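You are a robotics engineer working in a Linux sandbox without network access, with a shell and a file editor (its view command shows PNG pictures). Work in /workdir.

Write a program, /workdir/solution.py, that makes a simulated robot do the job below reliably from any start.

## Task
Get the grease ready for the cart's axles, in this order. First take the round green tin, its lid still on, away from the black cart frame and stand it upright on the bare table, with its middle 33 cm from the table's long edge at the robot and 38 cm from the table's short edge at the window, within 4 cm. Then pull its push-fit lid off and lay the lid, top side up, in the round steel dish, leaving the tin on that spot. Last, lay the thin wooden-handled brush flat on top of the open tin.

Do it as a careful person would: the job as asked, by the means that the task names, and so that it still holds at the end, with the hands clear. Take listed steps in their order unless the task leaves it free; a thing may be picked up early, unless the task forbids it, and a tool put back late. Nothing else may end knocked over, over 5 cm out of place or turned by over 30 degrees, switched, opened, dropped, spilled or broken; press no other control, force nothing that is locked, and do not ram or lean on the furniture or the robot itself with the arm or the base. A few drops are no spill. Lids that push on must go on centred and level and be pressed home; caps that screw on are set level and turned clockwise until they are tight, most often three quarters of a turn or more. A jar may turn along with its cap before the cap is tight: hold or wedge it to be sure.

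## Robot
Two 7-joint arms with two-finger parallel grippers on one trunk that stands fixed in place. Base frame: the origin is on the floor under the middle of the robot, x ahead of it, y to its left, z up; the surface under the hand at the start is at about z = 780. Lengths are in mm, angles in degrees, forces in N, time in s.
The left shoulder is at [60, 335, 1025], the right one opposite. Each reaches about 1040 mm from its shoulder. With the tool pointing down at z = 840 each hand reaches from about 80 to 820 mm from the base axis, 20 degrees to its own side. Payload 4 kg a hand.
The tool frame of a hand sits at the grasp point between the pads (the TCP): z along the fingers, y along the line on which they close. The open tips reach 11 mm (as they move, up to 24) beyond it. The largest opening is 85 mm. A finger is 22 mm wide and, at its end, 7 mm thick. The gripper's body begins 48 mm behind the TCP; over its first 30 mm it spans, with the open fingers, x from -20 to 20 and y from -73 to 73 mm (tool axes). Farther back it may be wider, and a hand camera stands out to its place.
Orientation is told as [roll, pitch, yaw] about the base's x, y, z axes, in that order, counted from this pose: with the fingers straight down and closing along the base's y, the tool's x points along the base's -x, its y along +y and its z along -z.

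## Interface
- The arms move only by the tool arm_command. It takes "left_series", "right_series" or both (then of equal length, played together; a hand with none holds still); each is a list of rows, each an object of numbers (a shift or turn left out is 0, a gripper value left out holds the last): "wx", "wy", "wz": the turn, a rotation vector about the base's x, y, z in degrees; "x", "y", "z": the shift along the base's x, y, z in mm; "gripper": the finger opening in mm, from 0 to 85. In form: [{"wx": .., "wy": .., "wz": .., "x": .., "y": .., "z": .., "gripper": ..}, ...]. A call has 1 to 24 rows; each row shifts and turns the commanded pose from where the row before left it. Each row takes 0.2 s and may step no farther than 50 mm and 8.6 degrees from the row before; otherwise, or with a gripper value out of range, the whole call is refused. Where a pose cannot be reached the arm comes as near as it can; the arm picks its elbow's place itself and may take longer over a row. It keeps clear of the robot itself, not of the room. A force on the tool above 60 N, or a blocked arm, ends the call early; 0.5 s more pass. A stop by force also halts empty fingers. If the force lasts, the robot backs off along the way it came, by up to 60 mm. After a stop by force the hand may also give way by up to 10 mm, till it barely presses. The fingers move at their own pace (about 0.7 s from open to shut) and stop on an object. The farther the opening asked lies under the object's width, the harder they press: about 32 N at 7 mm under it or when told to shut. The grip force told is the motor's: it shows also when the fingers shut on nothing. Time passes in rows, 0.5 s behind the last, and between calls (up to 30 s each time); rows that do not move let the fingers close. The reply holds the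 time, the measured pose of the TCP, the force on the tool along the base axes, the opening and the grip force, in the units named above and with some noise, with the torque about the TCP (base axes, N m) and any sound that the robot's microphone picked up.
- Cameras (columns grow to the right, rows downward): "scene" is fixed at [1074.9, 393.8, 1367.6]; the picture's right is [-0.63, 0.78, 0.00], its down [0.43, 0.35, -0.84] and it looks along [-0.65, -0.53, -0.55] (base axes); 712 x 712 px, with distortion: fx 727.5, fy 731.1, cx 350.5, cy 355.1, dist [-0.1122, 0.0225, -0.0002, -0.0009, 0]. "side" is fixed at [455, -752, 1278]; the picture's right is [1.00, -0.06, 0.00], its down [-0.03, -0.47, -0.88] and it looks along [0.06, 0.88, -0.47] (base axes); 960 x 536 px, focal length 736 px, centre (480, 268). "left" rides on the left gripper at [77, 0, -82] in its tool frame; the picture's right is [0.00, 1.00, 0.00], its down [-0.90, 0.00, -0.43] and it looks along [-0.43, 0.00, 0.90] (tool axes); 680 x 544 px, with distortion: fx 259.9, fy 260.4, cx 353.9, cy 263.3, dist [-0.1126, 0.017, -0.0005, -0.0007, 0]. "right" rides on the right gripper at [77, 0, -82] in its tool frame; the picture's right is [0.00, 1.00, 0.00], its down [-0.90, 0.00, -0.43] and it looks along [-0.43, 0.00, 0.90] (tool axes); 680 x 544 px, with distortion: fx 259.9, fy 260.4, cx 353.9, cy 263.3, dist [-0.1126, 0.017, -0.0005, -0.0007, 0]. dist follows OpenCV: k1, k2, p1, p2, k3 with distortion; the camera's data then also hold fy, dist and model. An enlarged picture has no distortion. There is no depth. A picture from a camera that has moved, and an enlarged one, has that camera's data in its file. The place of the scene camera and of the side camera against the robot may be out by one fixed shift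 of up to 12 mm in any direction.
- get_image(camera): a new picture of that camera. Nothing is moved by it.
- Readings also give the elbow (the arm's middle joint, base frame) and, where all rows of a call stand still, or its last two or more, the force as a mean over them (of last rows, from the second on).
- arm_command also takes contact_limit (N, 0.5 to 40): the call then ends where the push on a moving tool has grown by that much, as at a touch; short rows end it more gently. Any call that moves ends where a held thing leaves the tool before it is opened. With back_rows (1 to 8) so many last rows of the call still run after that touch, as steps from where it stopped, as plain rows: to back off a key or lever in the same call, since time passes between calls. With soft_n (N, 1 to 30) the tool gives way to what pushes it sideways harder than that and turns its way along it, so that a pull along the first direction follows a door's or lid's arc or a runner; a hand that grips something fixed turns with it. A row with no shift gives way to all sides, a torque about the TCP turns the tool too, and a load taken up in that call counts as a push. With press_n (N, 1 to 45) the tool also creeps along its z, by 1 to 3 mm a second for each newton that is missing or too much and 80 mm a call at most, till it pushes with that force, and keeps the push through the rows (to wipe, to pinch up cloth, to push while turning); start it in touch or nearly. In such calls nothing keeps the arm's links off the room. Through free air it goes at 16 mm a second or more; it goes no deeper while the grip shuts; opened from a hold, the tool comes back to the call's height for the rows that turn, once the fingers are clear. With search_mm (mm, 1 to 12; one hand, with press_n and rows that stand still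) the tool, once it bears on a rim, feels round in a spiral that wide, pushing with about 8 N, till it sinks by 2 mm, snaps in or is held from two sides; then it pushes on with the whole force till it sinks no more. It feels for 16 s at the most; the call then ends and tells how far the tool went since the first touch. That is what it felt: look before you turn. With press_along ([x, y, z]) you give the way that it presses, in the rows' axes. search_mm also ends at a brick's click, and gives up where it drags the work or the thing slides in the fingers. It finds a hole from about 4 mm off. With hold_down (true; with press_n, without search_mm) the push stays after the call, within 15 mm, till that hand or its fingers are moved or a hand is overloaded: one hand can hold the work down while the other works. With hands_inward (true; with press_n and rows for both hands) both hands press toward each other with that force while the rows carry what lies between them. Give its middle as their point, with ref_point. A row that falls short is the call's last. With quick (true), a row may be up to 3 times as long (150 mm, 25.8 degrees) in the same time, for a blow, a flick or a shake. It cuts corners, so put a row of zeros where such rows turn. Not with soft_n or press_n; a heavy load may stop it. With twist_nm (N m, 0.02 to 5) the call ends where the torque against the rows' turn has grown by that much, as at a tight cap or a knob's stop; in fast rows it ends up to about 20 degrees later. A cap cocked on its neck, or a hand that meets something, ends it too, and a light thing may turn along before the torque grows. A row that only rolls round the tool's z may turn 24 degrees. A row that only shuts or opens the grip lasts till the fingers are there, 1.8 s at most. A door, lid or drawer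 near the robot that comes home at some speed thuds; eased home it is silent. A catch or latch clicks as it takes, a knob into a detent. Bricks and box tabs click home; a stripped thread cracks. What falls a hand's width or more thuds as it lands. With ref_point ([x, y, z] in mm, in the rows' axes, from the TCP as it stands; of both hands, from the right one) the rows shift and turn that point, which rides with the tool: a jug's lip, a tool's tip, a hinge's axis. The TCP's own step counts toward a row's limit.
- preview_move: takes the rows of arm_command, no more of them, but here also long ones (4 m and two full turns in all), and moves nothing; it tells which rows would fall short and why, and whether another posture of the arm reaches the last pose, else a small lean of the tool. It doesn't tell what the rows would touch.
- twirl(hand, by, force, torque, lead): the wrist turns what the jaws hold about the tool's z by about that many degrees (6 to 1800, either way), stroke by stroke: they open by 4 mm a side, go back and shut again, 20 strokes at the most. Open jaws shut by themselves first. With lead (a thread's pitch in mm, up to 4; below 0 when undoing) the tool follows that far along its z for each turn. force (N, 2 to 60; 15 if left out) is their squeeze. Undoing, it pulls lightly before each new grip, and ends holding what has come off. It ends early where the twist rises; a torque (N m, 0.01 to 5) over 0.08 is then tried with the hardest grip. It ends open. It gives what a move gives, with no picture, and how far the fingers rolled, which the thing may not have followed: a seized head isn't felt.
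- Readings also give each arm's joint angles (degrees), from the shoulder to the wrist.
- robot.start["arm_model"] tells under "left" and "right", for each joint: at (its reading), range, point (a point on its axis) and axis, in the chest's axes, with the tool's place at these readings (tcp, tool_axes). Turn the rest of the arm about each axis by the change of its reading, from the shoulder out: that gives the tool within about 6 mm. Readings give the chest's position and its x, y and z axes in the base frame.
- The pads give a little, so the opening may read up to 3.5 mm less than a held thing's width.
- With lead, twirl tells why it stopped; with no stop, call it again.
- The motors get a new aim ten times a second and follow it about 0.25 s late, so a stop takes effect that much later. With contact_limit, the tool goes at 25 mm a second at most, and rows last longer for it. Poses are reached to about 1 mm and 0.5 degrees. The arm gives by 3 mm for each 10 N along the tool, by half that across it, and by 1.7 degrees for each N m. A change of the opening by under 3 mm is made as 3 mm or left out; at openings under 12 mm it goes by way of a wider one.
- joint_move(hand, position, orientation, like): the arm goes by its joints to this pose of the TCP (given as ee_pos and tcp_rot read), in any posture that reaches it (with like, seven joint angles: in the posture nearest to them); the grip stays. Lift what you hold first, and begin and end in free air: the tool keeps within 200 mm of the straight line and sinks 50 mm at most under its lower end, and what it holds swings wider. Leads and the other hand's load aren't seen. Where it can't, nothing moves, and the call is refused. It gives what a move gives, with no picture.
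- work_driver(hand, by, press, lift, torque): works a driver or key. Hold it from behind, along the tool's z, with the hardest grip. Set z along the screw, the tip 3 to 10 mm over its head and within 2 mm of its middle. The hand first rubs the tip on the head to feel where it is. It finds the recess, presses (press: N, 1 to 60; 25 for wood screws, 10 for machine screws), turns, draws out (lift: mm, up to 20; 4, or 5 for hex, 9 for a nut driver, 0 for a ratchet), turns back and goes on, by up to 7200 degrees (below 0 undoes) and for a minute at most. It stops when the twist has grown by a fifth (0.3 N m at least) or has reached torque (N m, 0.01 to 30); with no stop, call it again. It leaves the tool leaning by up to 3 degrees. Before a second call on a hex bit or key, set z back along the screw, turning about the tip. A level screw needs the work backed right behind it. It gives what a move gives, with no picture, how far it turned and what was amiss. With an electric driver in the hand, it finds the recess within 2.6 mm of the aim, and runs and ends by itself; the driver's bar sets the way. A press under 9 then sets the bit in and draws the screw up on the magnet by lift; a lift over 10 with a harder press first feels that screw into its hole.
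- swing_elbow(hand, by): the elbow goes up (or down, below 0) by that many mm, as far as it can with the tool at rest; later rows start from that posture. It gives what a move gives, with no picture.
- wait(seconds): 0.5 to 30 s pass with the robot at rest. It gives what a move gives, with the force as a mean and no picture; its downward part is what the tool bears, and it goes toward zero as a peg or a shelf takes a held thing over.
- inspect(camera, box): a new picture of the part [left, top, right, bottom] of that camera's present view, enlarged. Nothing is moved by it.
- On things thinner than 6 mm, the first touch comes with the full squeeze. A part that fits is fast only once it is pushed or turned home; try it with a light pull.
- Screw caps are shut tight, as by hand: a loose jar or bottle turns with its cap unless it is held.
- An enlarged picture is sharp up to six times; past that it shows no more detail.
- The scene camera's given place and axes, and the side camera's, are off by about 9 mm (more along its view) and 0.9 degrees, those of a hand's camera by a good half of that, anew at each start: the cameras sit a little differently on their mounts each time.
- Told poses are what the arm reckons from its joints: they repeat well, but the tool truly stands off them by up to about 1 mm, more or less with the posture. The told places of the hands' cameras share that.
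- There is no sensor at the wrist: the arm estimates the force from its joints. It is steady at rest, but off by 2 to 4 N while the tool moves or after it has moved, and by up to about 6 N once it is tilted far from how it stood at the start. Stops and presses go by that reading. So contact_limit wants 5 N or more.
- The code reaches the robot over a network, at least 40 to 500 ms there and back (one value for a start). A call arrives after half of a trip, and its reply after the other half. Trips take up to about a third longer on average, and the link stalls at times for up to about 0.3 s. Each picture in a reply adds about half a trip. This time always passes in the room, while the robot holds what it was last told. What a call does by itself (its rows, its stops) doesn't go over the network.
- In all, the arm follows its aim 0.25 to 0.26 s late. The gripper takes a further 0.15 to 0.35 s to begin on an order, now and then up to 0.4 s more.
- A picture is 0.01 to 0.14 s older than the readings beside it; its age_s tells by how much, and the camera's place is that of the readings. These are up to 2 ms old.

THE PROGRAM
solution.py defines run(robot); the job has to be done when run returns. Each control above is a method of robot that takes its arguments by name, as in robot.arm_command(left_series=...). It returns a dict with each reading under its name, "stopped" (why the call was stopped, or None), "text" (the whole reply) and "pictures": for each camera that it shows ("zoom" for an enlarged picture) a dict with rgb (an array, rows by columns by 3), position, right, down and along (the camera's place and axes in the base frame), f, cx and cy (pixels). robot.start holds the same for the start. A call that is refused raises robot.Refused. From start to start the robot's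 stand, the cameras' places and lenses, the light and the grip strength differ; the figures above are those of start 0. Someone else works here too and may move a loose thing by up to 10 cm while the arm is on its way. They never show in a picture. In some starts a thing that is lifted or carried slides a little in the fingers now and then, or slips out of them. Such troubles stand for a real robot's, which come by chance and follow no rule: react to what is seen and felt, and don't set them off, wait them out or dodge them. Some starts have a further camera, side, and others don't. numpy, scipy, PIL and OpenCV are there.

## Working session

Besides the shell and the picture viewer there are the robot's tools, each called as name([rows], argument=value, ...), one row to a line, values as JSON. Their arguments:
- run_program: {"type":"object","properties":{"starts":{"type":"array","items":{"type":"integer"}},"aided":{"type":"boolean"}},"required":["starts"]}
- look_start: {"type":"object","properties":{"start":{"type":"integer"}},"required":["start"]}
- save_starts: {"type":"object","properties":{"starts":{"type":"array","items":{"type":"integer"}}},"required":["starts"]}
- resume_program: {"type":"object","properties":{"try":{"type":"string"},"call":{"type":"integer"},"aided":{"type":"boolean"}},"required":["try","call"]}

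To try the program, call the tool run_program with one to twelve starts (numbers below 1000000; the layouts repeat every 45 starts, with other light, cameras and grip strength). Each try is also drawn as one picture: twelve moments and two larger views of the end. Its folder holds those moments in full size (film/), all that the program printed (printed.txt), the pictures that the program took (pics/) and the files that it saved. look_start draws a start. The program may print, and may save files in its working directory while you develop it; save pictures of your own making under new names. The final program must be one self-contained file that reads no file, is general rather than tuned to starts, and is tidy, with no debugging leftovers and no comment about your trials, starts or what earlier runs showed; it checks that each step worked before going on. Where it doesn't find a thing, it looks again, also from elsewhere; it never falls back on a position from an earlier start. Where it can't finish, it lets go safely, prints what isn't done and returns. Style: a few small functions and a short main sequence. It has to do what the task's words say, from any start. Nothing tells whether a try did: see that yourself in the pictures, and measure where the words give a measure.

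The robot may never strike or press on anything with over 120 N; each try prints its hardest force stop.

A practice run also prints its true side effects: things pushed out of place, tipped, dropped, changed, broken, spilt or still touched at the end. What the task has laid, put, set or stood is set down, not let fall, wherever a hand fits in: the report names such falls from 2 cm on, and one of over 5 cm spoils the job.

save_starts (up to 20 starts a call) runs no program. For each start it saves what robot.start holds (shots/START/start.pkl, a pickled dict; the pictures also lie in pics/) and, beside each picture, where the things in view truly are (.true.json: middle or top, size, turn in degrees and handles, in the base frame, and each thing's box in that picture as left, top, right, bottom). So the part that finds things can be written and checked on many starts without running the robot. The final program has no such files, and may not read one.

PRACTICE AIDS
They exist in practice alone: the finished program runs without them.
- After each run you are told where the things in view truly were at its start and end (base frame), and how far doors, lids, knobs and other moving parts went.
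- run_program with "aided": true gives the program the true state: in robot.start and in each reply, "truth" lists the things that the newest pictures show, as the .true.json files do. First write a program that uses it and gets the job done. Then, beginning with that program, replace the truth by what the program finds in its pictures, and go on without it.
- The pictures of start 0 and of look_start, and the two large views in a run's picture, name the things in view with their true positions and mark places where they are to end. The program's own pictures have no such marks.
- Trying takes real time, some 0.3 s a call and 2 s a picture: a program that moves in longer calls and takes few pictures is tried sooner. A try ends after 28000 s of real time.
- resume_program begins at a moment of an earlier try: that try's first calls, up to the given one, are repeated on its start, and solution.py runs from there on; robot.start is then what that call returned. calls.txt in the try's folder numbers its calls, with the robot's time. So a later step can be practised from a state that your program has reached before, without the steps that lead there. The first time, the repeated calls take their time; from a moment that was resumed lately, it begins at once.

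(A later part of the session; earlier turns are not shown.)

```bash
cd /workdir; ls runs | tail -5; ls runs/026_start1510 runs/026_start1510/pics | head -80; cat runs/026_start1510/printed.txt; cat runs/026_start1510/calls.txt | head -60
```

```text
026_start1106
026_start1207
026_start1308
026_start1409
026_start1510
runs/026_start1510:
calls.txt
film
film.png
pics
printed.txt
solution.py

runs/026_start1510/pics:
000_left.json
000_left.png
000_right.json
000_right.png
000_scene.json
000_scene.png
000_side.json
000_side.png
002_left.json
002_left.png
005_left.json
005_left.png
007_left.json
007_left.png
010_left.json
010_left.png
014_right.json
014_right.png
017_right.json
017_right.png
019_right.json
019_right.png
022_right.json
022_right.png
026_right.json
026_right.png
040_right.json
040_right.png
042_right.json
042_right.png
044_right.json
044_right.png
046_right.json
046_right.png
047_right.json
047_right.png
048_right.json
048_right.png
064_right.json
064_right.png
066_right.json
066_right.png
067_right.json
067_right.png
068_right.json
068_right.png
083_right.json
083_right.png
086_right.json
086_right.png
087_right.json
087_right.png
088_right.json
088_right.png
103_right.json
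103_right.png
105_right.json
105_right.png
106_right.json
106_right.png
107_right.json
107_right.png
121_right.json
121_right.png
124_right.json
124_right.png
125_right.json
125_right.png
126_right.json
126_right.png
140_right.json
Trying again: the right arm stopped in row 5 (right hand): the held thing left the tool; the commanded pose is now the measured one
Trying again: the tin was not caught: the fingers stopped at 18 mm
Trying again: the tin was not caught: the fingers stopped at 18 mm
Trying again: the tin was not caught: the fingers stopped at 18 mm
Trying again: the tin was not caught: the fingers stopped at 18 mm
Trying again: the tin was not caught: the fingers stopped at 18 mm
Not done: stand the tin on its spot; lay the lid in the dish; lay the brush on the tin (the tin was not caught: the fingers stopped at 18 mm)
1 2.7 s arm_command
2 2.8 s get_image
3 5.4 s arm_command
4 5.5 s get_image
5 9.4 s arm_command
6 9.5 s get_image
7 13.0 s arm_command
8 13.1 s get_image
9 20.8 s arm_command
10 23.4 s arm_command
11 23.5 s get_image
12 27.9 s arm_command
13 28.1 s get_image
14 31.5 s arm_command
15 31.6 s get_image
16 34.3 s arm_command
17 34.4 s get_image
18 37.9 s arm_command
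19 39.9 s arm_command
20 40.0 s get_image
21 41.7 s arm_command
22 44.1 s arm_command
23 45.6 s arm_command
24 47.3 s arm_command
25 48.3 s arm_command
26 50.1 s arm_command
27 51.7 s arm_command
28 53.3 s arm_command
29 55.3 s arm_command
30 57.5 s arm_command
31 57.6 s get_image
32 59.5 s arm_command
33 59.6 s get_image
34 60.7 s arm_command
35 60.8 s get_image
36 61.9 s arm_command
37 62.0 s get_image
38 62.2 s get_image
39 63.0 s get_image
40 65.6 s arm_command
41 67.2 s arm_command
42 69.8 s arm_command
43 70.8 s arm_command
44 72.6 s arm_command
45 73.6 s arm_command
46 75.4 s arm_command
47 77.0 s arm_command
48 79.0 s arm_command
49 81.4 s arm_command
50 83.6 s arm_command
51 83.7 s get_image
52 84.8 s arm_command
53 84.9 s get_image
54 85.1 s get_image
55 85.9 s get_image
56 89.0 s arm_command
57 90.6 s arm_command
58 92.9 s arm_command
59 93.9 s arm_command
60 95.7 s arm_command
```

```bash
cd /workdir; cat dev/vis.py
```

```text
"""Stands the grease tin on its spot, lays its lid in the dish and the brush on the open tin."""
from contextlib import suppress
from types import SimpleNamespace

import cv2
import numpy as np
from scipy.optimize import least_squares
from scipy.spatial.transform import Rotation

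TABLE_Z = 780.0
FROM_LONG_EDGE, FROM_SHORT_EDGE = 330.0, 380.0
TIN_WIDTH, LID_WIDTH, TIN_TOP_Z = 71.0, 76.0, TABLE_Z + 37
DISH_RADIUS, DISH_HEIGHT = 74.0, 42.0
LID_FACE_RADIUS, GREASE_RADIUS = 36.4, 33.0
BRUSH_HEIGHT = 7.0
UP = np.array([0.0, 0.0, 1.0])
SHOULDER, SHOULDER_TO_WRIST, WRIST_TO_TCP = np.array([60.0, 335.0, 1025.0]), 720.0, 310.0
# Where the gripper begins in its camera's view: tangents to the side, and tangents downward.
OPEN_OUTLINE = (0.26, 0.27, 0.64, 1.05, 1.9), (0.68, 0.1, 0.12, 0.44, 0.95)
HELD_OUTLINE = (0.2, 0.5, 1.05, 1.9), (-0.05, 0.1, 0.44, 0.95)
CLEAR_Z = TABLE_Z + 130
HOLD_AZIMUTH, BRUSH_AZIMUTH = 70.0, 290.0
CARRY_AZIMUTH = {"left": 350.0, "right": 70.0}
REST = {"left": np.array([600.0, 360, 1020, 430, -15]), "right": np.array([560.0, -330, 1000, 70, 25])}
REST_JOINTS = {"left": [7, 42, 40, 58, -36, 98, -44], "right": [-40, 31, -40, 86, -5, 62, 78]}
LOOKOUTS = {
    "left": np.array([(470.0, 370, 1080, 215, 10), (540, 440, 1060, 260, 10), (690, 50, 940, 300, 25),
                      (600, 280, 1020, 375, 15), (500, 0, 1000, 285, 25), (720, 300, 980, 330, 25),
                      (450, 480, 1040, 400, 0)]),
    "right": np.array([(480.0, -260, 1060, 140, 20), (640, -160, 1000, 30, 35), (560, -240, 1020, 95, 0),
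                       (470, -330, 1010, 60, 25), (560, 0, 1010, 70, 25), (660, -400, 1010, 20, 25)]),
}


def heading(azimuth):
    a = np.radians(azimuth)
    return np.stack([np.cos(a), np.sin(a), 0 * a], -1)


def at_height(point, z):
    return np.array([point[0], point[1], z], float)


def apart(a, b):
    return np.hypot(a[0] - b[0], a[1] - b[1])


# ---------------------------------------------------------------- pictures

class Camera:
    """What its pictures tell of a hand camera: its offset (turn, shift) on the mount, and how it shows grey."""

    def __init__(self):
        self.mount, self.grey = np.zeros(6), np.full(3, 20.0)

    def view(self, picture, holding=False):
        """Takes in a new picture; the grey gripper fills most of its lower edge."""
        self.grey += np.median(picture["rgb"][-25:, 170:-160], (0, 1))
        return View(self, picture, holding)


class View:
    """One picture of a hand camera."""

    def __init__(self, camera, picture, holding):
        self.camera, self.picture, self.holding = camera, picture, holding
        self.rgb = np.asarray(picture["rgb"], np.float32)

    def pose(self, mount=None):
        mount = self.camera.mount if mount is None else mount
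        axes = np.array([self.picture[k] for k in ("right", "down", "along")], float)
        turned = Rotation.from_rotvec(mount[:3], degrees=True).as_matrix() @ axes
        return self.picture["position"] + mount[3:] @ axes, turned

    def tangents(self, points):
        place, axes = self.pose()
        right, down, along = np.tensordot(axes, points - place, (1, -1)).astype(np.float32)
        return np.array([right, down]) / np.maximum(along, 1)

    def sample(self, points):
        """The colours at a grid of points in the room, and which of them the fingers leave free."""
        lens = self.picture
        x, y = self.tangents(points)
        k1, k2, p1, p2, k3 = map(float, lens["dist"])
        r2 = np.minimum(x * x + y * y, 4.0)
        gain = 1 + r2 * (k1 + r2 * (k2 + r2 * k3))
        u = lens["cx"] + lens["f"] * (x * gain + 2 * p1 * x * y + p2 * (r2 + 2 * x * x))
        v = lens["cy"] + lens.get("fy", lens["f"]) * (y * gain + 2 * p2 * x * y + p1 * (r2 + 2 * y * y))
        height, width = self.rgb.shape[:2]
        free = (r2 < 4) & (u > 2) & (u < width - 3) & (v > 2) & (v < height - 3)
        free &= y < np.interp(np.abs(x), *(HELD_OUTLINE if self.holding else OPEN_OUTLINE))
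        colours = cv2.remap(self.rgb, np.float32(u), np.float32(v), cv2.INTER_LINEAR, borderMode=cv2.BORDER_REPLICATE)
        return colours * np.float32(self.camera.grey.mean() / self.camera.grey) ** 0.8, free

    def field(self, z):
        """Middle and half width of the part of the level z that this view shows well."""
        place = self.pose()[0]
        return at_height(place, z), min(1.3 * (place[2] - z) + 40, 380)


def level_grid(centre, half, step, azimuth=0.0):
    """A level grid of points: row after row along the azimuth, column after column to its left."""
    along, across = (step * np.arange(-round(h / step), round(h / step) + 1) for h in np.broadcast_to(half, 2))
    return centre + along[:, None, None] * heading(azimuth) + across[None, :, None] * heading(azimuth + 90)


def blur(image, sigma):
    return cv2.GaussianBlur(np.float32(image), (0, 0), sigma)


def shrink(mask, size):
    return cv2.erode(np.uint8(mask), np.ones((size, size), np.uint8), borderValue=0) > 0


def peak(image):
    return np.unravel_index(image.argmax(), image.shape)


def ramp(values, low, high):
    return np.clip((values - low) / (high - low), 0, 1)


def lightness(colours):
    return np.log(colours[..., 0] + colours[..., 1] + colours[..., 2] + 30)


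def warmth(colours):
    return np.log((colours[..., 0] + 8) / (colours[..., 2] + 8))


def greenness(colours):
    return np.log((colours[..., 1] + 8) / (colours[..., 0] + 8))


def sallowness(colours):
    """How far a colour leans toward yellow-green: pale wood does, card and brown wood don't."""
    return warmth(colours) + 2 * greenness(colours)


def is_green(colours):
    return ramp(greenness(colours), 0.08, 0.2)


def is_grey(colours):
    return ramp(warmth(colours), 0.6, 0.3)


def is_not_green(colours):
    return 1 - is_green(colours)


# ---------------------------------------------------------------- how a camera sits on its mount

def vertex(three):
    """Where the parabola through three neighbouring values peaks, counted from the middle one."""
    return 0.5 * (three[2] - three[0]) / max(2 * three[1] - three[0] - three[2], 1e-9)


def follow_marks(views, step=1.25, half=12, reach=16):
    """Follows marks on the table from view to view; gives their view tangents (NaN where unseen)."""
    grid = level_grid(np.array([650, 0, TABLE_Z + 4]), (400, 600), step)
    maps = []
    for view in views:
        colours, free = view.sample(grid)
        grey = lightness(colours)
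        free &= np.linalg.norm(grid - view.pose()[0], axis=2) < 520
        maps.append((blur(grey, 0.9) - blur(grey, 6), shrink(free, 2 * half + 1)))
    tracks, wide = [], half + reach
    inner = shrink(np.ones(grid.shape[:2]), 2 * wide + 1)
    for detail, free in maps:
        marks = cv2.goodFeaturesToTrack(detail, 200, 0.02, 14, mask=np.uint8(free & inner), blockSize=9)
        for c, r in [] if marks is None else marks[:, 0].astype(int):
            patch = detail[r - half:r + half + 1, c - half:c + half + 1]
            track = np.full((len(views), 2), np.nan)
            for k, (other, other_free) in enumerate(maps):
                window = other[r - wide:r + wide + 1, c - wide:c + wide + 1]
                fit = cv2.matchTemplate(window, patch, cv2.TM_CCOEFF_NORMED)
                i, j = peak(fit)
                if other_free[r, c] and fit[i, j] > 0.8 and 0 < i < 2 * reach and 0 < j < 2 * reach:
                    shift = [i - reach + vertex(fit[i - 1:i + 2, j]), j - reach + vertex(fit[i, j - 1:j + 2]), 0]
                    track[k] = views[k].tangents(grid[r, c] + step * np.array(shift))
            if np.isfinite(track[:, 0]).sum() >= 3:
                tracks.append(track)
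    return np.array(tracks)


def ray_misses(views, tracks, mount):
    """How far each mark's rays pass from their common point."""
    places, axes = map(np.array, zip(*(view.pose(mount) for view in views)))
    rays = np.einsum("tvi,vij->tvj", np.dstack([np.nan_to_num(tracks), np.ones(tracks.shape[:2])]), axes)
    rays /= np.linalg.norm(rays, axis=2, keepdims=True)
    across = (np.eye(3) - rays[..., :, None] * rays[..., None, :]) * np.isfinite(tracks[..., :1, None])
    points = np.linalg.solve(across.sum(1), np.einsum("tvij,vj->ti", across, places)[..., None])[..., 0]
    return np.einsum("tvij,tvj->tvi", across, points[:, None] - places)


def calibrate(views):
    """Corrects the views' shared mount so that they agree; tells whether they showed enough for it."""
    mount = views[0].camera.mount
    for scale in (1.0, 0.4):
        tracks = follow_marks(views)
        if len(tracks) < 40:
            return False
        mount[:] = least_squares(lambda m: np.r_[ray_misses(views, tracks, m).ravel(), m[:3], m[3:] / 10],
                                 mount, loss="cauchy", f_scale=scale).x
    return True


# ---------------------------------------------------------------- finding things

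def edge_grain(colours):
    """The edges in a grid of colours, as complex numbers: near 1 across the rows' way, near -1 along it."""
    shades = blur(np.dstack([warmth(colours), greenness(colours), 0.4 * lightness(colours)]), 0.8)
    slopes = np.gradient(shades, axis=0) + 1j * np.gradient(shades, axis=1)
    return (slopes ** 2).sum(2) / ((np.abs(slopes) ** 2).sum(2) + 0.02 ** 2)


def find_disc(view, filling, radius, heights, step=2.0):
    """The middle of a level round outline of this radius, filled with a fitting colour, or None."""
    offsets = level_grid(np.zeros(3), radius + 3 * step, step)[..., :2] @ (1, 1j)
    ring = np.exp(-0.5 * ((np.abs(offsets) - radius) / (0.6 * step)) ** 2)
    spokes, inside = ring * np.exp(2j * np.angle(offsets)), np.abs(offsets) < radius - 4

    def total(image, kernel):
        return cv2.filter2D(np.float32(image), -1, np.float32(kernel), borderType=cv2.BORDER_CONSTANT)
    best, middle = 0.0, None
    for z in heights:
        grid = level_grid(*view.field(z), step)
        colours, free = view.sample(grid)
        grain = free * edge_grain(colours)
        outline = total(grain.real, spokes.real) + total(grain.imag, spokes.imag)
        outline /= np.maximum(total(free, ring), 0.8 * ring.sum())
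        filled = total(filling(colours) * free, inside) / np.maximum(total(free, inside), 0.7 * inside.sum())
        score = outline * ramp(filled, 0.4, 0.8)
        if score.max() > best:
            best, middle = score.max(), grid[peak(score)]
    DBG.append(best)
    return middle if best > 0.62 else None


def fit_circle(view, middle, radius, keep_height):
    """Fits a level circle of this radius to the outline that lies near the given one."""
    place = view.pose()[0]
    radii, play = radius + np.arange(-4, 4.1, 0.25), np.array([6, 6, 15])
    for _ in range(3):
        spokes = middle + radii[None, :, None] * heading(np.arange(0, 360, 4))[:, None]
        colours, free = view.sample(spokes)
        edge = np.linalg.norm(np.gradient(blur(colours, 1.5), axis=1), axis=2).argmax(1)
        rays = (spokes[np.arange(len(edge)), edge] - place)[free.all(1)]

        def misfit(trial, z=middle[2]):
            outline = place + rays * (trial[2] - place[2]) / rays[:, 2:]
            return np.r_[np.linalg.norm(outline - trial, axis=1) - radius, 10 * keep_height * (trial[2] - z)]
        middle = least_squares(misfit, middle, bounds=(middle - play, middle + play), loss="soft_l1", f_scale=0.4).x
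    return middle


def find_lid(view, heights=np.arange(TABLE_Z + 6, TABLE_Z + 110, 6)):
    """The middle of the lid's green top face, or None."""
    middle = find_disc(view, is_green, LID_FACE_RADIUS, heights)
    return None if middle is None else fit_circle(view, middle, LID_FACE_RADIUS, len(heights) == 1)


def find_dish(view):
    """The middle of the dish's rim, or None."""
    return find_disc(view, is_grey, DISH_RADIUS, TABLE_Z + DISH_HEIGHT + np.array([0, 4, 8]))


def find_open_tin(view):
    """The middle of the grease in the open tin, or None."""
    return find_disc(view, is_not_green, GREASE_RADIUS, [TIN_TOP_Z - 3], 1.0)


def find_green(view):
    """The top of the tin however it lies, or None; with the azimuth in which it looks narrowest."""
    grid = level_grid(*view.field(TABLE_Z + 43), 1.0)
    colours, free = view.sample(grid)
    green = cv2.morphologyEx(np.uint8(blur(is_green(colours) * free, 2) > 0.5), cv2.MORPH_CLOSE, np.ones((35, 35)))
    count, blobs, sizes, _ = cv2.connectedComponentsWithStats(green)
    if count < 2 or sizes[1:, -1].max() < 1800:
        return None
    points = grid[blobs == 1 + sizes[1:, -1].argmax()]
    x, y = np.linalg.eigh(np.cov(points[:, :2].T))[1][:, 0]
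    return np.r_[points.mean(0) + TIN_WIDTH / 2 * UP, np.degrees(np.arctan2(y, x))]


def lid_side(view, tin):
    """The azimuth of the lid of a tin that lies on its side: a steel bead runs round it near that end."""
    def bead(azimuth):
        grid = level_grid(tin[:3] + 8 * heading(azimuth), (7, 28), 1.0, azimuth)
        grid[..., 2] -= np.arange(-28, 29) ** 2 / 60
        green = greenness(view.sample(grid)[0]).mean(1)
        return (np.minimum(green[:-6], green[6:]) - green[3:-3]).max()
    return max(tin[3] + np.r_[-16:17:4, 164:197:4], key=bead)


def brush_scores(colours, free, step):
    """How much each point looks like the middle of a brush that lies along the rows, bristles last."""
    def box(image, length, width):
        return cv2.blur(np.float32(image), (int(width / step) | 1, int(length / step) | 1))

    def at(image, along, across=0):
        return np.roll(image, (-round(along / step), -round(across / step)), (0, 1))

    def sides(image, along, across):
        return np.array([at(image, along, across), at(image, along, -across)])
    warm, light, sallow = (box(shade(colours), 14, 9) for shade in (warmth, lightness, sallowness))
    flanks = sides(sallow, 0, 11)
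    stands_out = np.maximum(sallow - flanks.max(0), flanks.min(0) - 0.5)
    bar = 0.8 * ramp(stands_out, 0, 0.035) + 0.2 * ramp(stands_out, 0, 0.2)
    bar *= free & (warm > 0.05) & (sallow < 0.5) & (light > 5.3)
    handle = at(box(bar, 112, 0), -23) - 0.3 * at(bar, -95)
    grain = free * edge_grain(colours).real
    ends = box(grain, 2, 11)
    ferrule = (at(ends, 40) + at(ends, 60)) / 4 - sides(box(grain, 16, 2), 50, 8).mean(0) / 2
    cooler = ramp(at(warm, 32) - at(warm, 50), 0, 0.12) * ramp(at(warm, 70) - at(warm, 50), -0.25, -0.05)
    score = handle * np.maximum(ferrule, 0) * cooler
    score[:round(85 / step)] = score[-round(80 / step):] = 0
    return score


def find_brush(view, z=TABLE_Z + 11):
    """The brush's middle with the azimuth of its bristles, as four numbers, or None."""
    middle, half = view.field(z)
    azimuths = np.arange(0, 360, 5)
    for step in (2.0, 1.0):
        found = []
        for azimuth in azimuths:
            grid = level_grid(middle, half, step, azimuth)
            score = brush_scores(*view.sample(grid), step)
            found.append((score.max(), azimuth, grid[peak(score)].copy()))
        best, azimuth, middle = max(found, key=lambda f: f[0])
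        half, azimuths = (130, 25), azimuth + np.arange(-5, 5.1, 0.5)
    DBG.append(best)
    return np.r_[middle, azimuth] if best > 0.38 else None


def find_edge(views, middle, outward):
    """The outermost straight edge of wood that two views agree on, as (normal, offset), or None."""
    azimuths, lines = outward + np.arange(-10, 10.1, 1.0), []
    for azimuth in azimuths:
        grid = level_grid(middle, (350, 150), 2.0, azimuth)
        steps = []
        for view in views:
            colours, free = view.sample(grid)
            shade = cv2.blur(warmth(colours) + 0.2 * lightness(colours), (7, 3))
            steps.append(np.tanh((shade[:-4] - shade[4:]) / 0.15) * shrink(free, 9)[2:-2])
        lines.append(np.sort(steps, 0)[-2].mean(1))
    lines = np.array(lines)
    DBG.append(lines.max(0))
    clear = np.flatnonzero(lines.max(0) > 0.65)
    if len(clear) == 0:
        return None
    lines[:, :max(clear[-1] - 6, 0)] = 0
    turn, row = peak(lines)
    normal = heading(azimuths[turn])[:2]
    return normal, normal @ middle[:2] + 2.0 * (row - lines.shape[1] // 2)


DBG = []
```

```bash
cd /workdir; cat dev/act.py
```

```text
# ---------------------------------------------------------------- the hands

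class Mishap(Exception):
    """A step did not work out; the text says what was seen or felt."""


def tool_turn(pose):
    """A pose is x, y, z, the azimuth of the camera's side, and the fingers' lean toward that side."""
    return Rotation.from_euler("ZYX", [pose[3], -pose[4], 180], degrees=True)


def finger_axis(pose):
    return tool_turn(pose).apply(UP)


def shifted(pose, shift):
    return np.r_[pose[:3] + shift, pose[3:]]


def raised_to(pose, z):
    return shifted(pose, max(z - pose[2], 0) * UP)


class Hand:
    """One arm with its gripper and camera. It keeps account of the pose that it was last told."""

    def __init__(self, robot, side):
        self.robot, self.side, self.reply = robot, side, robot.start
        self.camera, self.picked_at = Camera(), None
        self.pose = np.array([0, 0, 0, 180, 0], float)
        self.take_pose_from_reading()

    def read(self, name):
        return np.array(self.reply[f"{self.side}_{name}"], float)

    def take_pose_from_reading(self):
        self.turn = Rotation.from_euler("xyz", self.read("tcp_rot"), degrees=True) * tool_turn([0, 0, 0, 180, 0])
        azimuth, pitch, _ = self.turn.as_euler("ZYX", degrees=True)
        azimuth += 360 * round((self.pose[3] - azimuth) / 360)
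        self.pose = np.r_[self.read("ee_pos"), azimuth, -pitch]

    def send(self, rows, **options):
        """Plays the rows; gives the reason if they were cut short."""
        for first in range(0, len(rows), 24):
            self.reply = self.robot.arm_command(**{f"{self.side}_series": rows[first:first + 24]}, **options)
            if self.reply["stopped"]:
                self.take_pose_from_reading()
                break
        return self.reply["stopped"]

    def rows_to(self, pose, step):
        start, way = self.pose, pose - self.pose
        count = int(max(np.linalg.norm(way[:3]) / step, np.linalg.norm(way[3:]) / 7)) + 1
        rows = []
        for k in range(1, count + 1):
            self.pose = start + way * k / count
            turn = (tool_turn(self.pose) * self.turn.inv()).as_rotvec(degrees=True)
            turn *= min(1, 8 / max(np.linalg.norm(turn), 1e-9))
            self.turn = Rotation.from_rotvec(turn, degrees=True) * self.turn
            rows.append(dict(zip(("x", "y", "z", "wx", "wy", "wz"), map(float, np.r_[way[:3] / count, turn]))))
        return rows

    def move(self, *poses, step=35.0):
        """Goes through the poses in free air, and settles at the last."""
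        stopped = self.send([row for pose in poses for row in self.rows_to(pose, step)] + [{}])
        if stopped:
            raise Mishap(f"the {self.side} arm {stopped}")
        off = self.read("ee_pos") - self.pose[:3]
        self.pose[:3] += off / 2
        if np.linalg.norm(off) > 3:
            self.take_pose_from_reading()

    def feel(self, pose, step):
        """Creeps toward the pose; tells whether a touch ended the move."""
        return bool(self.send(self.rows_to(pose, step), contact_limit=7))

    def travel(self, pose):
        """Goes to a pose, over the top of everything on the table unless it is near by."""
        if apart(pose, self.pose) < 30 and np.abs(pose[3:] - self.pose[3:]).max() < 15:
            self.move(pose)
        else:
            clear = CLEAR_Z - 30 * self.holds()
            self.move(raised_to(self.pose, clear), raised_to(pose, clear), pose)

    def rise(self, height):
        self.move(shifted(self.pose, height * UP), step=20)

    def rest(self):
        """Goes out of the way, and into a posture that leaves all joints room to turn."""
        self.travel(REST[self.side])
        if np.abs(self.read("joint angles") - REST_JOINTS[self.side]).max() > 60:
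            with suppress(self.robot.Refused):
                self.reply = self.robot.joint_move(hand=self.side, position=self.read("ee_pos").tolist(),
                                                   orientation=self.read("tcp_rot").tolist(),
                                                   like=REST_JOINTS[self.side])
            self.take_pose_from_reading()

    def reaches(self, pose):
        shoulder = SHOULDER * (1, 1 if self.side == "left" else -1, 1)
        return np.linalg.norm(pose[:3] - WRIST_TO_TCP * finger_axis(pose) - shoulder) < SHOULDER_TO_WRIST

    def grip(self, opening):
        """Sets the fingers, and gives the opening that they came to."""
        self.send([{"gripper": float(opening)}, {}, {}])
        return float(self.read("width"))

    def take(self, name, least, most):
        """Shuts the fingers on a thing, which has to have a width in this range."""
        width = self.grip(max(least - 12, 0))
        if not least < width < most:
            raise Mishap(f"the {name} was not caught: the fingers stopped at {width:.0f} mm")
        self.picked_at = self.pose

    def release(self):
        self.picked_at = None
        self.grip(min(self.read("width") + 20, 85))

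    def holds(self):
        return self.picked_at is not None and self.read("gripper_force") > 5 and self.read("width") > 3

    def look(self):
        return self.camera.view(self.robot.get_image(camera=self.side)["pictures"][self.side], self.holds())

    def let_go(self):
        """Puts what the hand holds back where it was taken, and draws the open hand clear."""
        with suppress(Mishap):
            self.move(self.pose)
            if self.holds() and np.linalg.norm(self.pose - self.picked_at) > 10:
                self.travel(shifted(self.picked_at, 25 * UP))
                self.feel(shifted(self.picked_at, -10 * UP), step=2)
        self.release()
        withdrawn = shifted(self.pose, -45 * finger_axis(self.pose))
        self.send(self.rows_to(withdrawn, 12) + self.rows_to(raised_to(withdrawn, CLEAR_Z), 15))
        self.grip(85)


# ---------------------------------------------------------------- looking round

def lookouts(hand, guess):
    """Poses to look from: first high above the place of a guess, then one after another, nearest first."""
    near = hand.pose if guess is None else guess
    if guess is not None:
        yield np.r_[at_height(guess, TABLE_Z + 180) - 50 * heading(hand.pose[3]), hand.pose[3:]]
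    yield from sorted(LOOKOUTS[hand.side], key=lambda pose: apart(pose, near))


def home_in(hand, name, find, hover, guess):
    """Hovers at a thing until a fresh picture shows it where the hand expects it."""
    elsewhere, misses = lookouts(hand, guess), 0
    for _ in range(20):
        if guess is None:
            pose = next(elsewhere, None)
            if pose is None:
                break
            hand.travel(pose)
            guess = find(hand.look())
            continue
        aside = min(misses, 1) * (30 * UP + 35 * heading(hand.pose[3] + 90 * (-1) ** misses))
        hand.travel(shifted(hover(guess), aside))
        found = find(hand.look())
        if found is not None and np.abs(hover(found) - hover(guess)).max() < 6:
            return found
        guess, misses = found, misses + (found is None)
    raise Mishap(f"the {name} was not found")


def survey(hand, *finders):
    """Calibrates the hand's camera from one lookout after another, until all finders succeed with the views."""
    views = [hand.camera.view(hand.robot.start["pictures"][hand.side])]
    for lookout in LOOKOUTS[hand.side]:
        hand.travel(lookout)
        views.insert(0, hand.look())
        if len(views) > 4:
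            calibrated, found = calibrate(views), [find(views) for find in finders]
            if calibrated and all(place is not None for place in found):
                break
    hand.rest()
    return found


def in_any(find):
    """Makes a finder for one view into a finder for several."""
    return lambda views: next((place for place in map(find, views) if place is not None), None)


def find_spot(views):
    """Where the tin is to stand, measured from the table's two edges, or None."""
    long_edge = find_edge(views, np.array([400, 330, TABLE_Z]), 180)
    short_edge = find_edge(views, np.array([520, 500, TABLE_Z]), 90)
    if long_edge is None or short_edge is None:
        return None
    normals, offsets = zip(long_edge, short_edge)
    return at_height(np.linalg.solve(normals, np.subtract(offsets, (FROM_LONG_EDGE, FROM_SHORT_EDGE))), TIN_TOP_Z)


# ---------------------------------------------------------------- the tin

def tin_grasp(top, azimuth):
    return np.r_[top[:3] - 5 * UP, azimuth, 35]


def see_tin(hand, find, guess, azimuth):
    return home_in(hand, "tin", find, lambda top: shifted(tin_grasp(top, azimuth), 45 * UP), guess)


def take_tin(hand, find, top):
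    """Grips the tin from above; if a finger meets something, it looks again and comes from another side."""
    azimuth = CARRY_AZIMUTH[hand.side]
    for other in azimuth + np.array([-35, 35, -70, 0]):
        hand.travel(shifted(tin_grasp(top, azimuth), 45 * UP))
        if not hand.feel(tin_grasp(top, azimuth), step=5):
            return hand.take("tin", TIN_WIDTH - 5, LID_WIDTH + 3)
        azimuth, top = other, see_tin(hand, find, top, other)
    raise Mishap("the fingers found no room round the tin")


def stand_tin(hand, find, spot, guess):
    """Carries the tin to the spot, unless it is seen to stand there."""
    azimuth = CARRY_AZIMUTH[hand.side]
    top = see_tin(hand, find, guess, azimuth)
    if np.linalg.norm(top - spot) < 20:
        return
    take_tin(hand, find, top)
    lifted, above = shifted(hand.pose, 42 * UP), tin_grasp(spot + 20 * UP, azimuth)
    hand.move(lifted, raised_to(0.35 * lifted + 0.65 * above, lifted[2]), above, step=25)
    if not hand.feel(shifted(above, -32 * UP), step=2):
        raise Mishap("the tin did not meet the table")
    hand.release()
    if np.linalg.norm(see_tin(hand, find, spot, azimuth) - spot) > 20:
        raise Mishap("the tin does not stand on its spot")


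def is_tin_body(width):
    return TIN_WIDTH - 5 < width < TIN_WIDTH + 0.5


def lay_on_side(right, place):
    """Turns the tin, which the hand holds upside down, and lays it on its side."""
    above = np.r_[at_height(place, TABLE_Z + 62), 170, -45]
    nearer = at_height(place - 100 * heading(40), CLEAR_Z)
    right.move(raised_to(right.pose, CLEAR_Z), np.r_[nearer, right.pose[3:]], np.r_[nearer, above[3:]], above)
    if not right.feel(shifted(above, -35 * UP), step=2):
        raise Mishap("the tin did not meet the table")
    right.release()
    right.move(shifted(right.pose, -60 * finger_axis(above)), step=15)


def tip_upright(right, tin, place):
    """Takes the lying tin by its faces, and leans it over on the table until it comes to stand on its base."""
    lid = lid_side(right.look(), tin)
    grasp = np.r_[tin[:3] - 8 * UP, (lid + 110) % 180 - 20, 0]
    right.travel(shifted(grasp, 45 * UP))
    right.grip(62)
    right.feel(grasp, step=5)
    right.rise(4)
    right.take("tin", 30, 45)
    above = np.r_[at_height(place, TABLE_Z + 90), 45 + (grasp[3] - lid + 180) % 360 - 180, 0]
    right.move(raised_to(grasp, CLEAR_Z + 25), raised_to(above, CLEAR_Z), above, step=25)
    right.send([{"wx": 5.6, "wy": -5.6}] * 6)
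    right.send([{"z": -2.0}] * 24, contact_limit=7)
    right.grip(85)
    right.send([{"x": -5.0, "y": -5.0, "z": 7.0}] * 8)
    right.take_pose_from_reading()
    right.let_go()
    right.rest()


def set_upright(right, spot, guess):
    """Turns the tin lid up, however it lies, and tells where it then stands. Its lid is wider than its base."""
    azimuth, place = CARRY_AZIMUTH["right"], spot - 160 * heading(40)
    tin = see_tin(right, find_green, guess, azimuth)
    top = find_lid(right.look())
    if top is not None:
        take_tin(right, find_lid, top + 9 * UP)
        if not is_tin_body(right.read("width")):
            right.release()
            return top
        lay_on_side(right, place)
        tin = see_tin(right, find_green, place + 50 * UP, azimuth)
    tip_upright(right, tin, place)
    return place + 10 * UP


def fetch_tin(right, known):
    """Brings the closed tin to the spot; after a mishap it may lie anywhere near the hand, any side up."""
    try:
        guess = set_upright(right, known.spot, known.tin) if known.tin_may_lie else known.tin
        stand_tin(right, find_lid, known.spot, guess)
    except Mishap:
        known.tin, known.tin_may_lie = at_height(right.pose, CLEAR_Z - 40), True
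        raise


def hold_tin(right, top):
    """Grips the tin's body from the side, below the lid."""
    ahead = heading(HOLD_AZIMUTH)
    for short in (0, 3, 6):
        hold = np.r_[at_height(top, TABLE_Z + 17.5) - (16 + short) * ahead, HOLD_AZIMUTH, 65]
        right.move(shifted(hold, 45 * UP - 45 * ahead))
        blocked = right.feel(shifted(hold, 4 * UP - 45 * ahead), step=5)
        seen = find_disc(right.look(), is_grey, LID_FACE_RADIUS, [TIN_TOP_Z])
        if blocked or seen is None or apart(seen, top) > 8:
            raise Mishap("the tin is no longer where it stood")
        right.move(shifted(hold, -30 * ahead), hold, step=10)
        if is_tin_body(right.grip(55)):
            return
        right.grip(85)
        right.move(shifted(hold, -45 * ahead), step=10)
    raise Mishap("the tin's body was not caught")


# ---------------------------------------------------------------- the lid

def lid_grasp(top, azimuth=HOLD_AZIMUTH + 360, lean=-15):
    return np.r_[top + 5.5 * UP - 0.3 * lean * heading(azimuth), azimuth, lean]


def lid_hover(top, *way):
    grasp = lid_grasp(raised_to(top, TIN_TOP_Z), *way)
    return shifted(grasp, 50 * UP - (55 + 0.8 * grasp[4]) * heading(grasp[3]))


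def pull_apart(left, right):
    """Pulls the lid up in short steps while the other hand keeps the tin down on the table."""
    start = np.array([left.read("ee_pos")[2], right.read("ee_pos")[2]])
    pushed, down = 0.0, 2.0
    for _ in range(20):
        left.reply = right.reply = left.robot.arm_command(left_series=[{"z": 2.0}], right_series=[{"z": -down}])
        pushed += down
        lid_up, tin_up = np.array([left.read("ee_pos")[2], right.read("ee_pos")[2]]) - start
        if left.reply["stopped"] or lid_up - tin_up > 8:
            break
        down = float(np.clip(tin_up + 2.5, 0, 6)) if lid_up - tin_up < 4 else 0.0
    if left.reply["stopped"]:
        right.take_pose_from_reading()
    else:
        right.send([{"z": pushed / 2}] * 2)
    left.take_pose_from_reading()


def pull_lid(left, right, known):
    """One hand holds the tin on its spot, the other pulls the lid off."""
    right.travel(shifted(tin_grasp(known.spot, HOLD_AZIMUTH), 55 * UP))
    top = find_lid(right.look(), [TIN_TOP_Z])
    if top is None or apart(top, known.spot) > 25:
        right.rest()
        stand_tin(left, find_lid, known.spot, known.spot)
        raise Mishap("the tin had left its spot")
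    ahead, grasp = heading(HOLD_AZIMUTH), lid_grasp(top)
    hold_tin(right, top)
    left.travel(shifted(grasp, 40 * ahead - 110 * finger_axis(grasp)))
    left.move(shifted(grasp, -30 * finger_axis(grasp)))
    left.feel(grasp, step=5)
    left.take("lid", LID_WIDTH - 5, LID_WIDTH + 3)
    known.tin, known.lid_is_loose = top, True
    pull_apart(left, right)
    left.move(shifted(left.pose, 12 * UP), shifted(left.pose, 25 * UP + 80 * ahead), step=20)
    known.lid_is_loose = is_tin_body(right.grip(55))
    right.grip(85)
    right.move(shifted(right.pose, 3 * UP - 55 * ahead), step=15)
    right.rest()


def pick_up_lid(left, top, known):
    """Picks up the loose lid, with the fingers to either side of the line to the tin or dish next to it."""
    x, y, _ = top - min((p for p in (known.tin, known.dish) if p is not None), key=lambda p: apart(p, top))
    grasp = lid_grasp(top, (np.degrees(np.arctan2(y, x)) - 250) % 180 + 250, 15)
    left.travel(raised_to(shifted(grasp, 30 * UP), TIN_TOP_Z + 35))
    left.feel(shifted(grasp, -8 * UP), step=2.5)
    left.rise(5.5)
    left.take("lid", LID_WIDTH - 5, LID_WIDTH + 3)
    left.rise(25)
    if apart(top, known.tin) < 8:
        left.move(shifted(lid_hover(top, *grasp[3:]), -20 * UP - 30 * heading(grasp[3])))
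        known.lid_is_loose = find_open_tin(left.look()) is not None


def lid_in_dish(view):
    lid, rim = find_lid(view), find_dish(view)
    return lid is not None and rim is not None and apart(lid, rim) < 30 and lid[2] < rim[2]


def lay_lid(left, known):
    """Lowers the lid and lets go once it rests inside the rim; one that hangs aslant touches sooner."""
    way = left.picked_at[3:]
    for tried in range(3):
        rim = home_in(left, "dish", find_dish, lambda rim: lid_hover(rim, *way), known.dish)
        confirmed, known.dish = tried > 0 and apart(rim, known.dish) < 10, rim
        level = lid_grasp(rim, *way)
        left.move(shifted(level, 50 * UP), shifted(level, 22 * UP), step=15)
        if left.feel(shifted(level, -27 * UP), step=2.1) and (confirmed or left.pose[2] < level[2] - 3):
            left.release()
            left.rise(level[2] + 70 - left.pose[2])
            if lid_in_dish(left.look()):
                return
            break
    raise Mishap("the lid is not in the dish")


def move_lid(left, right, known):
    """Brings the lid into the dish: off the tin, or from wherever it has come to lie."""
    if known.lid_is_loose:
        top = home_in(left, "lid", find_lid, lid_hover, known.tin)
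        if lid_in_dish(left.look()):
            return
        pick_up_lid(left, top, known)
    else:
        pull_lid(left, right, known)
    if not (known.lid_is_loose and left.holds()):
        raise Mishap("the hand does not hold the lid alone")
    lay_lid(left, known)


# ---------------------------------------------------------------- the brush

def brush_pose(underside, azimuth):
    """The pose that has the lower corners of the finger tips at this point."""
    return np.r_[underside + 24.3 * UP - 9 * heading(azimuth), azimuth, 45]


def brush_grasp(hand, brush):
    """The grasp of the brush's middle, as square to it as the arm's reach allows."""
    for skew in (0, 10, -10, 20, -20, 30, -30, 45, -45):
        grasp = brush_pose(brush[:3] - BRUSH_HEIGHT * UP, (brush[3] - 210) % 180 + 210 + skew)
        if hand.reaches(grasp):
            return grasp
    raise Mishap("the brush is out of reach")


def take_brush(left, guess):
    def over(brush):
        grasp = brush_grasp(left, brush)
        return shifted(grasp, -90 * finger_axis(grasp))
    grasp = brush_grasp(left, home_in(left, "brush", find_brush, over, guess))
    left.grip(46)
    left.move(shifted(grasp, 35 * UP))
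    left.feel(shifted(grasp, -10 * UP), step=2)
    left.rise(1)
    left.take("brush", 8, 18)
    left.rise(50)


def brush_on_tin(left, spot):
    """Looks whether the brush lies on the tin, and the tin stands on its spot."""
    pose = brush_pose(spot, BRUSH_AZIMUTH)
    for aside in (0, 40, -40):
        left.travel(shifted(pose, aside * heading(BRUSH_AZIMUTH + 90) - 100 * finger_axis(pose)))
        brush = find_brush(left.look(), TIN_TOP_Z + BRUSH_HEIGHT - 1)
        if brush is not None:
            return apart(brush, spot) < 40
    return False


def lay_brush(left, spot, guess):
    def laid(tin):
        return brush_pose(at_height(tin, TIN_TOP_Z), BRUSH_AZIMUTH)

    def before(tin):
        return shifted(laid(tin), 25 * UP - 95 * heading(BRUSH_AZIMUTH))
    stand_tin(left, find_open_tin, spot, spot)
    take_brush(left, guess)
    left.move(before(spot), step=25)
    tin = home_in(left, "open tin", find_open_tin, before, spot)
    if apart(tin, spot) > 28:
        raise Mishap("the tin has left its spot")
    left.move(shifted(laid(tin), 25 * UP), shifted(laid(tin), 10 * UP), step=15)
    if not left.feel(shifted(laid(tin), -12 * UP), step=1):
        raise Mishap("the brush did not meet the tin")
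    left.release()
    left.rise(40)
    left.grip(85)
    if not brush_on_tin(left, spot):
        raise Mishap("the brush does not lie on the tin")


# ---------------------------------------------------------------- the job

def persist(hands, step, *arguments):
    """Runs a step, and after a mishap lets go and begins it afresh."""
    for tries_left in range(6, -1, -1):
        try:
            return step(*arguments)
        except Mishap as why:
            if not tries_left:
                raise
            print("Trying again:", why)
            for hand in hands:
                hand.let_go()
                hand.rest()


def run(robot):
    left, right = Hand(robot, "left"), Hand(robot, "right")
    to_do = ["stand the tin on its spot", "lay the lid in the dish", "lay the brush on the tin"]
    try:
        spot, brush = survey(left, find_spot, in_any(find_brush))
        if spot is None:
            raise Mishap("the table's edges were not found")
        tin, dish = survey(right, in_any(find_lid), in_any(find_dish))
        known = SimpleNamespace(spot=spot, tin=tin, dish=dish, tin_may_lie=False, lid_is_loose=False)
        persist([right], fetch_tin, right, known)
        to_do.pop(0)
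        persist([left, right], move_lid, left, right, known)
        to_do.pop(0)
        persist([left], lay_brush, left, spot, brush)
        left.rest()
    except (Mishap, robot.Refused) as why:
        print(f"Not done: {'; '.join(to_do)} ({why})")
        for hand in (left, right):
            with suppress(Mishap, robot.Refused):
                hand.let_go()
                hand.rest()
```

```bash
cd /workdir; cat dev/load.py; cat dev/debug.py; ls runs/026_start1510/pics | wc -l; cat runs/026_start1510/pics/046_right.json; python3 - <<'E'
import cv2, numpy as np
d='runs/026_start1510/pics/'
ims=[cv2.imread(d+f'{n:03d}_right.png') for n in (26,40,42,44,46,47)]
ims=[cv2.resize(i,None,fx=0.8,fy=0.8) for i in ims]
cv2.imwrite('/tmp/m.png',np.vstack([np.hstack(ims[:3]),np.hstack(ims[3:])]))
E
```

```text
import glob,json,cv2,numpy as np,pickle,os
from vis import *
def pic(f):
    p={k:(np.array(v) if isinstance(v,list) else v) for k,v in json.load(open(f[:-4]+'.json')).items()}
    p['rgb']=cv2.imread(f)[:,:,::-1].copy(); return p
def load(d,cam,mount):
    C=Camera(); C.mount=mount
    return [C.view(pic(f)) for f in sorted(glob.glob(f'{d}/pics/*_{cam}.png'))]
def tr(d,name):
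    T=pickle.load(open(d+'/truth.pkl','rb'))
    t=[t for t in T if t['name']==name][0]; return np.array(t.get('centre',t.get('top')))
import re
def logged(d):
    """Views of a run with a log: (call, view, truth dict)"""
    L=open(d+'/log.txt').read().split('\n')
    fs=[f for f in sorted(glob.glob(d+'/pics/*.png')) if not f.split('/')[-1].startswith('000') and 'zoom' not in f]
    cams={'left':Camera(),'right':Camera()}; [cams[c].view(pic(f'{d}/pics/000_{c}.png')) for c in cams if os.path.exists(f'{d}/pics/000_{c}.png')]; hold={'L':False,'R':False}; out=[]; T={}; cam='left'
    for l in L:
        w=l.split()
        if len(w)>2 and w[1]=='get_image':
            cam=w[2]; T={}
            for n,c,y in re.findall(r'(tin lid|tin|brush|dish) \[([^]]*)\] y(-?\d+)',l): T[n]=np.r_[eval(c),float(y)]
            f=fs[len(out)]; v=cams[cam].view(pic(f),hold[cam[0].upper()]); v.grey=cams[cam].grey.copy(); v.file=f; v.cam=cam
            out.append((int(w[0]),v,T))
        elif len(w)>2 and w[2] in 'LR' and ' w ' in l:
            hold[w[2]]=3<float(l.split(' w ')[1].split()[0])<80
        elif w and w[0]=='calibrate':
            cams[cam].mount[:]=eval(re.search(r'array\((\[.*?\])\)',l).group(1))
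    return out


# ---- dev logging
import time as _time
_LOG = open('log.txt', 'w')
def _log(*a):
    print(*a, file=_LOG); _LOG.flush()
np.set_printoptions(precision=1, suppress=True, linewidth=200)
_TRUTH = {}
def _note(r):
    for t in r.get('truth', []) or []:
        _TRUTH[t['name']] = t
class _Spy:
    def __init__(s, robot): s._r = robot; s.start = robot.start; s.Refused = robot.Refused; s.n = 0; _note(robot.start)
    def __getattr__(s, name):
        def call(**kw):
            r = getattr(s._r, name)(**kw); s.n += 1; _note(r)
            if name == 'arm_command':
                for h in ('left', 'right'):
                    if h + '_series' in kw:
                        extra = [l for l in r['text'].split('\n') if not l.startswith(('left', 'right', 'chest', 'time'))]
                        _log(s.n, 't%.0f' % r['time'], h[0].upper(), len(kw[h + '_series']), 'feel' if 'contact_limit' in kw else '', np.array(r[h + '_ee_pos']), np.array(r[h + '_tcp_rot']), 'F', np.array(r[h + '_ft_force']), 'J', np.array(r[h + '_joint angles']).astype(int), 'w', r[h + '_width'], r[h + '_gripper_force'], *[e[:90] for e in extra])
            else:
                _log(s.n, name, kw.get('camera'), *['%s %s y%.0f t%.0f' % (t['name'].replace('grease ', '').replace('steel parts ', ''), t['centre'], t['yaw'], t['tilt']) for t in r.get('truth', []) or [] if t['name'].startswith(('grease', 'steel parts'))])
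            return r
        return call
def _wrap(name):
    f = globals()[name]
    def g(*a, **k):
        DBG.clear(); t = _time.process_time(); r = f(*a, **k)
        _log('   ', name, r if name != 'calibrate' else (r, a[0][0].camera.mount), ['%.2f' % np.max(d) for d in DBG], '%.1fs' % (_time.process_time() - t))
        return r
    globals()[name] = g
for _n in ('find_lid', 'find_dish', 'find_open_tin', 'find_green', 'lid_side', 'find_brush', 'find_spot', 'calibrate'):
    _wrap(_n)
_run = run
def run(robot):
    _run(_Spy(robot))
78
{"position": [604.2, -185.2, 1009.5], "right": [0.9387, -0.3447, 0.0006], "down": [-0.3399, -0.9262, -0.1632], "along": [0.0568, 0.153, -0.9865], "f": 259.9, "cx": 353.9, "cy": 263.3, "fy": 260.4, "dist": [-0.1126, 0.017, -0.0005, -0.0007, 0], "model": "radial", "age_s": 0.1}
```

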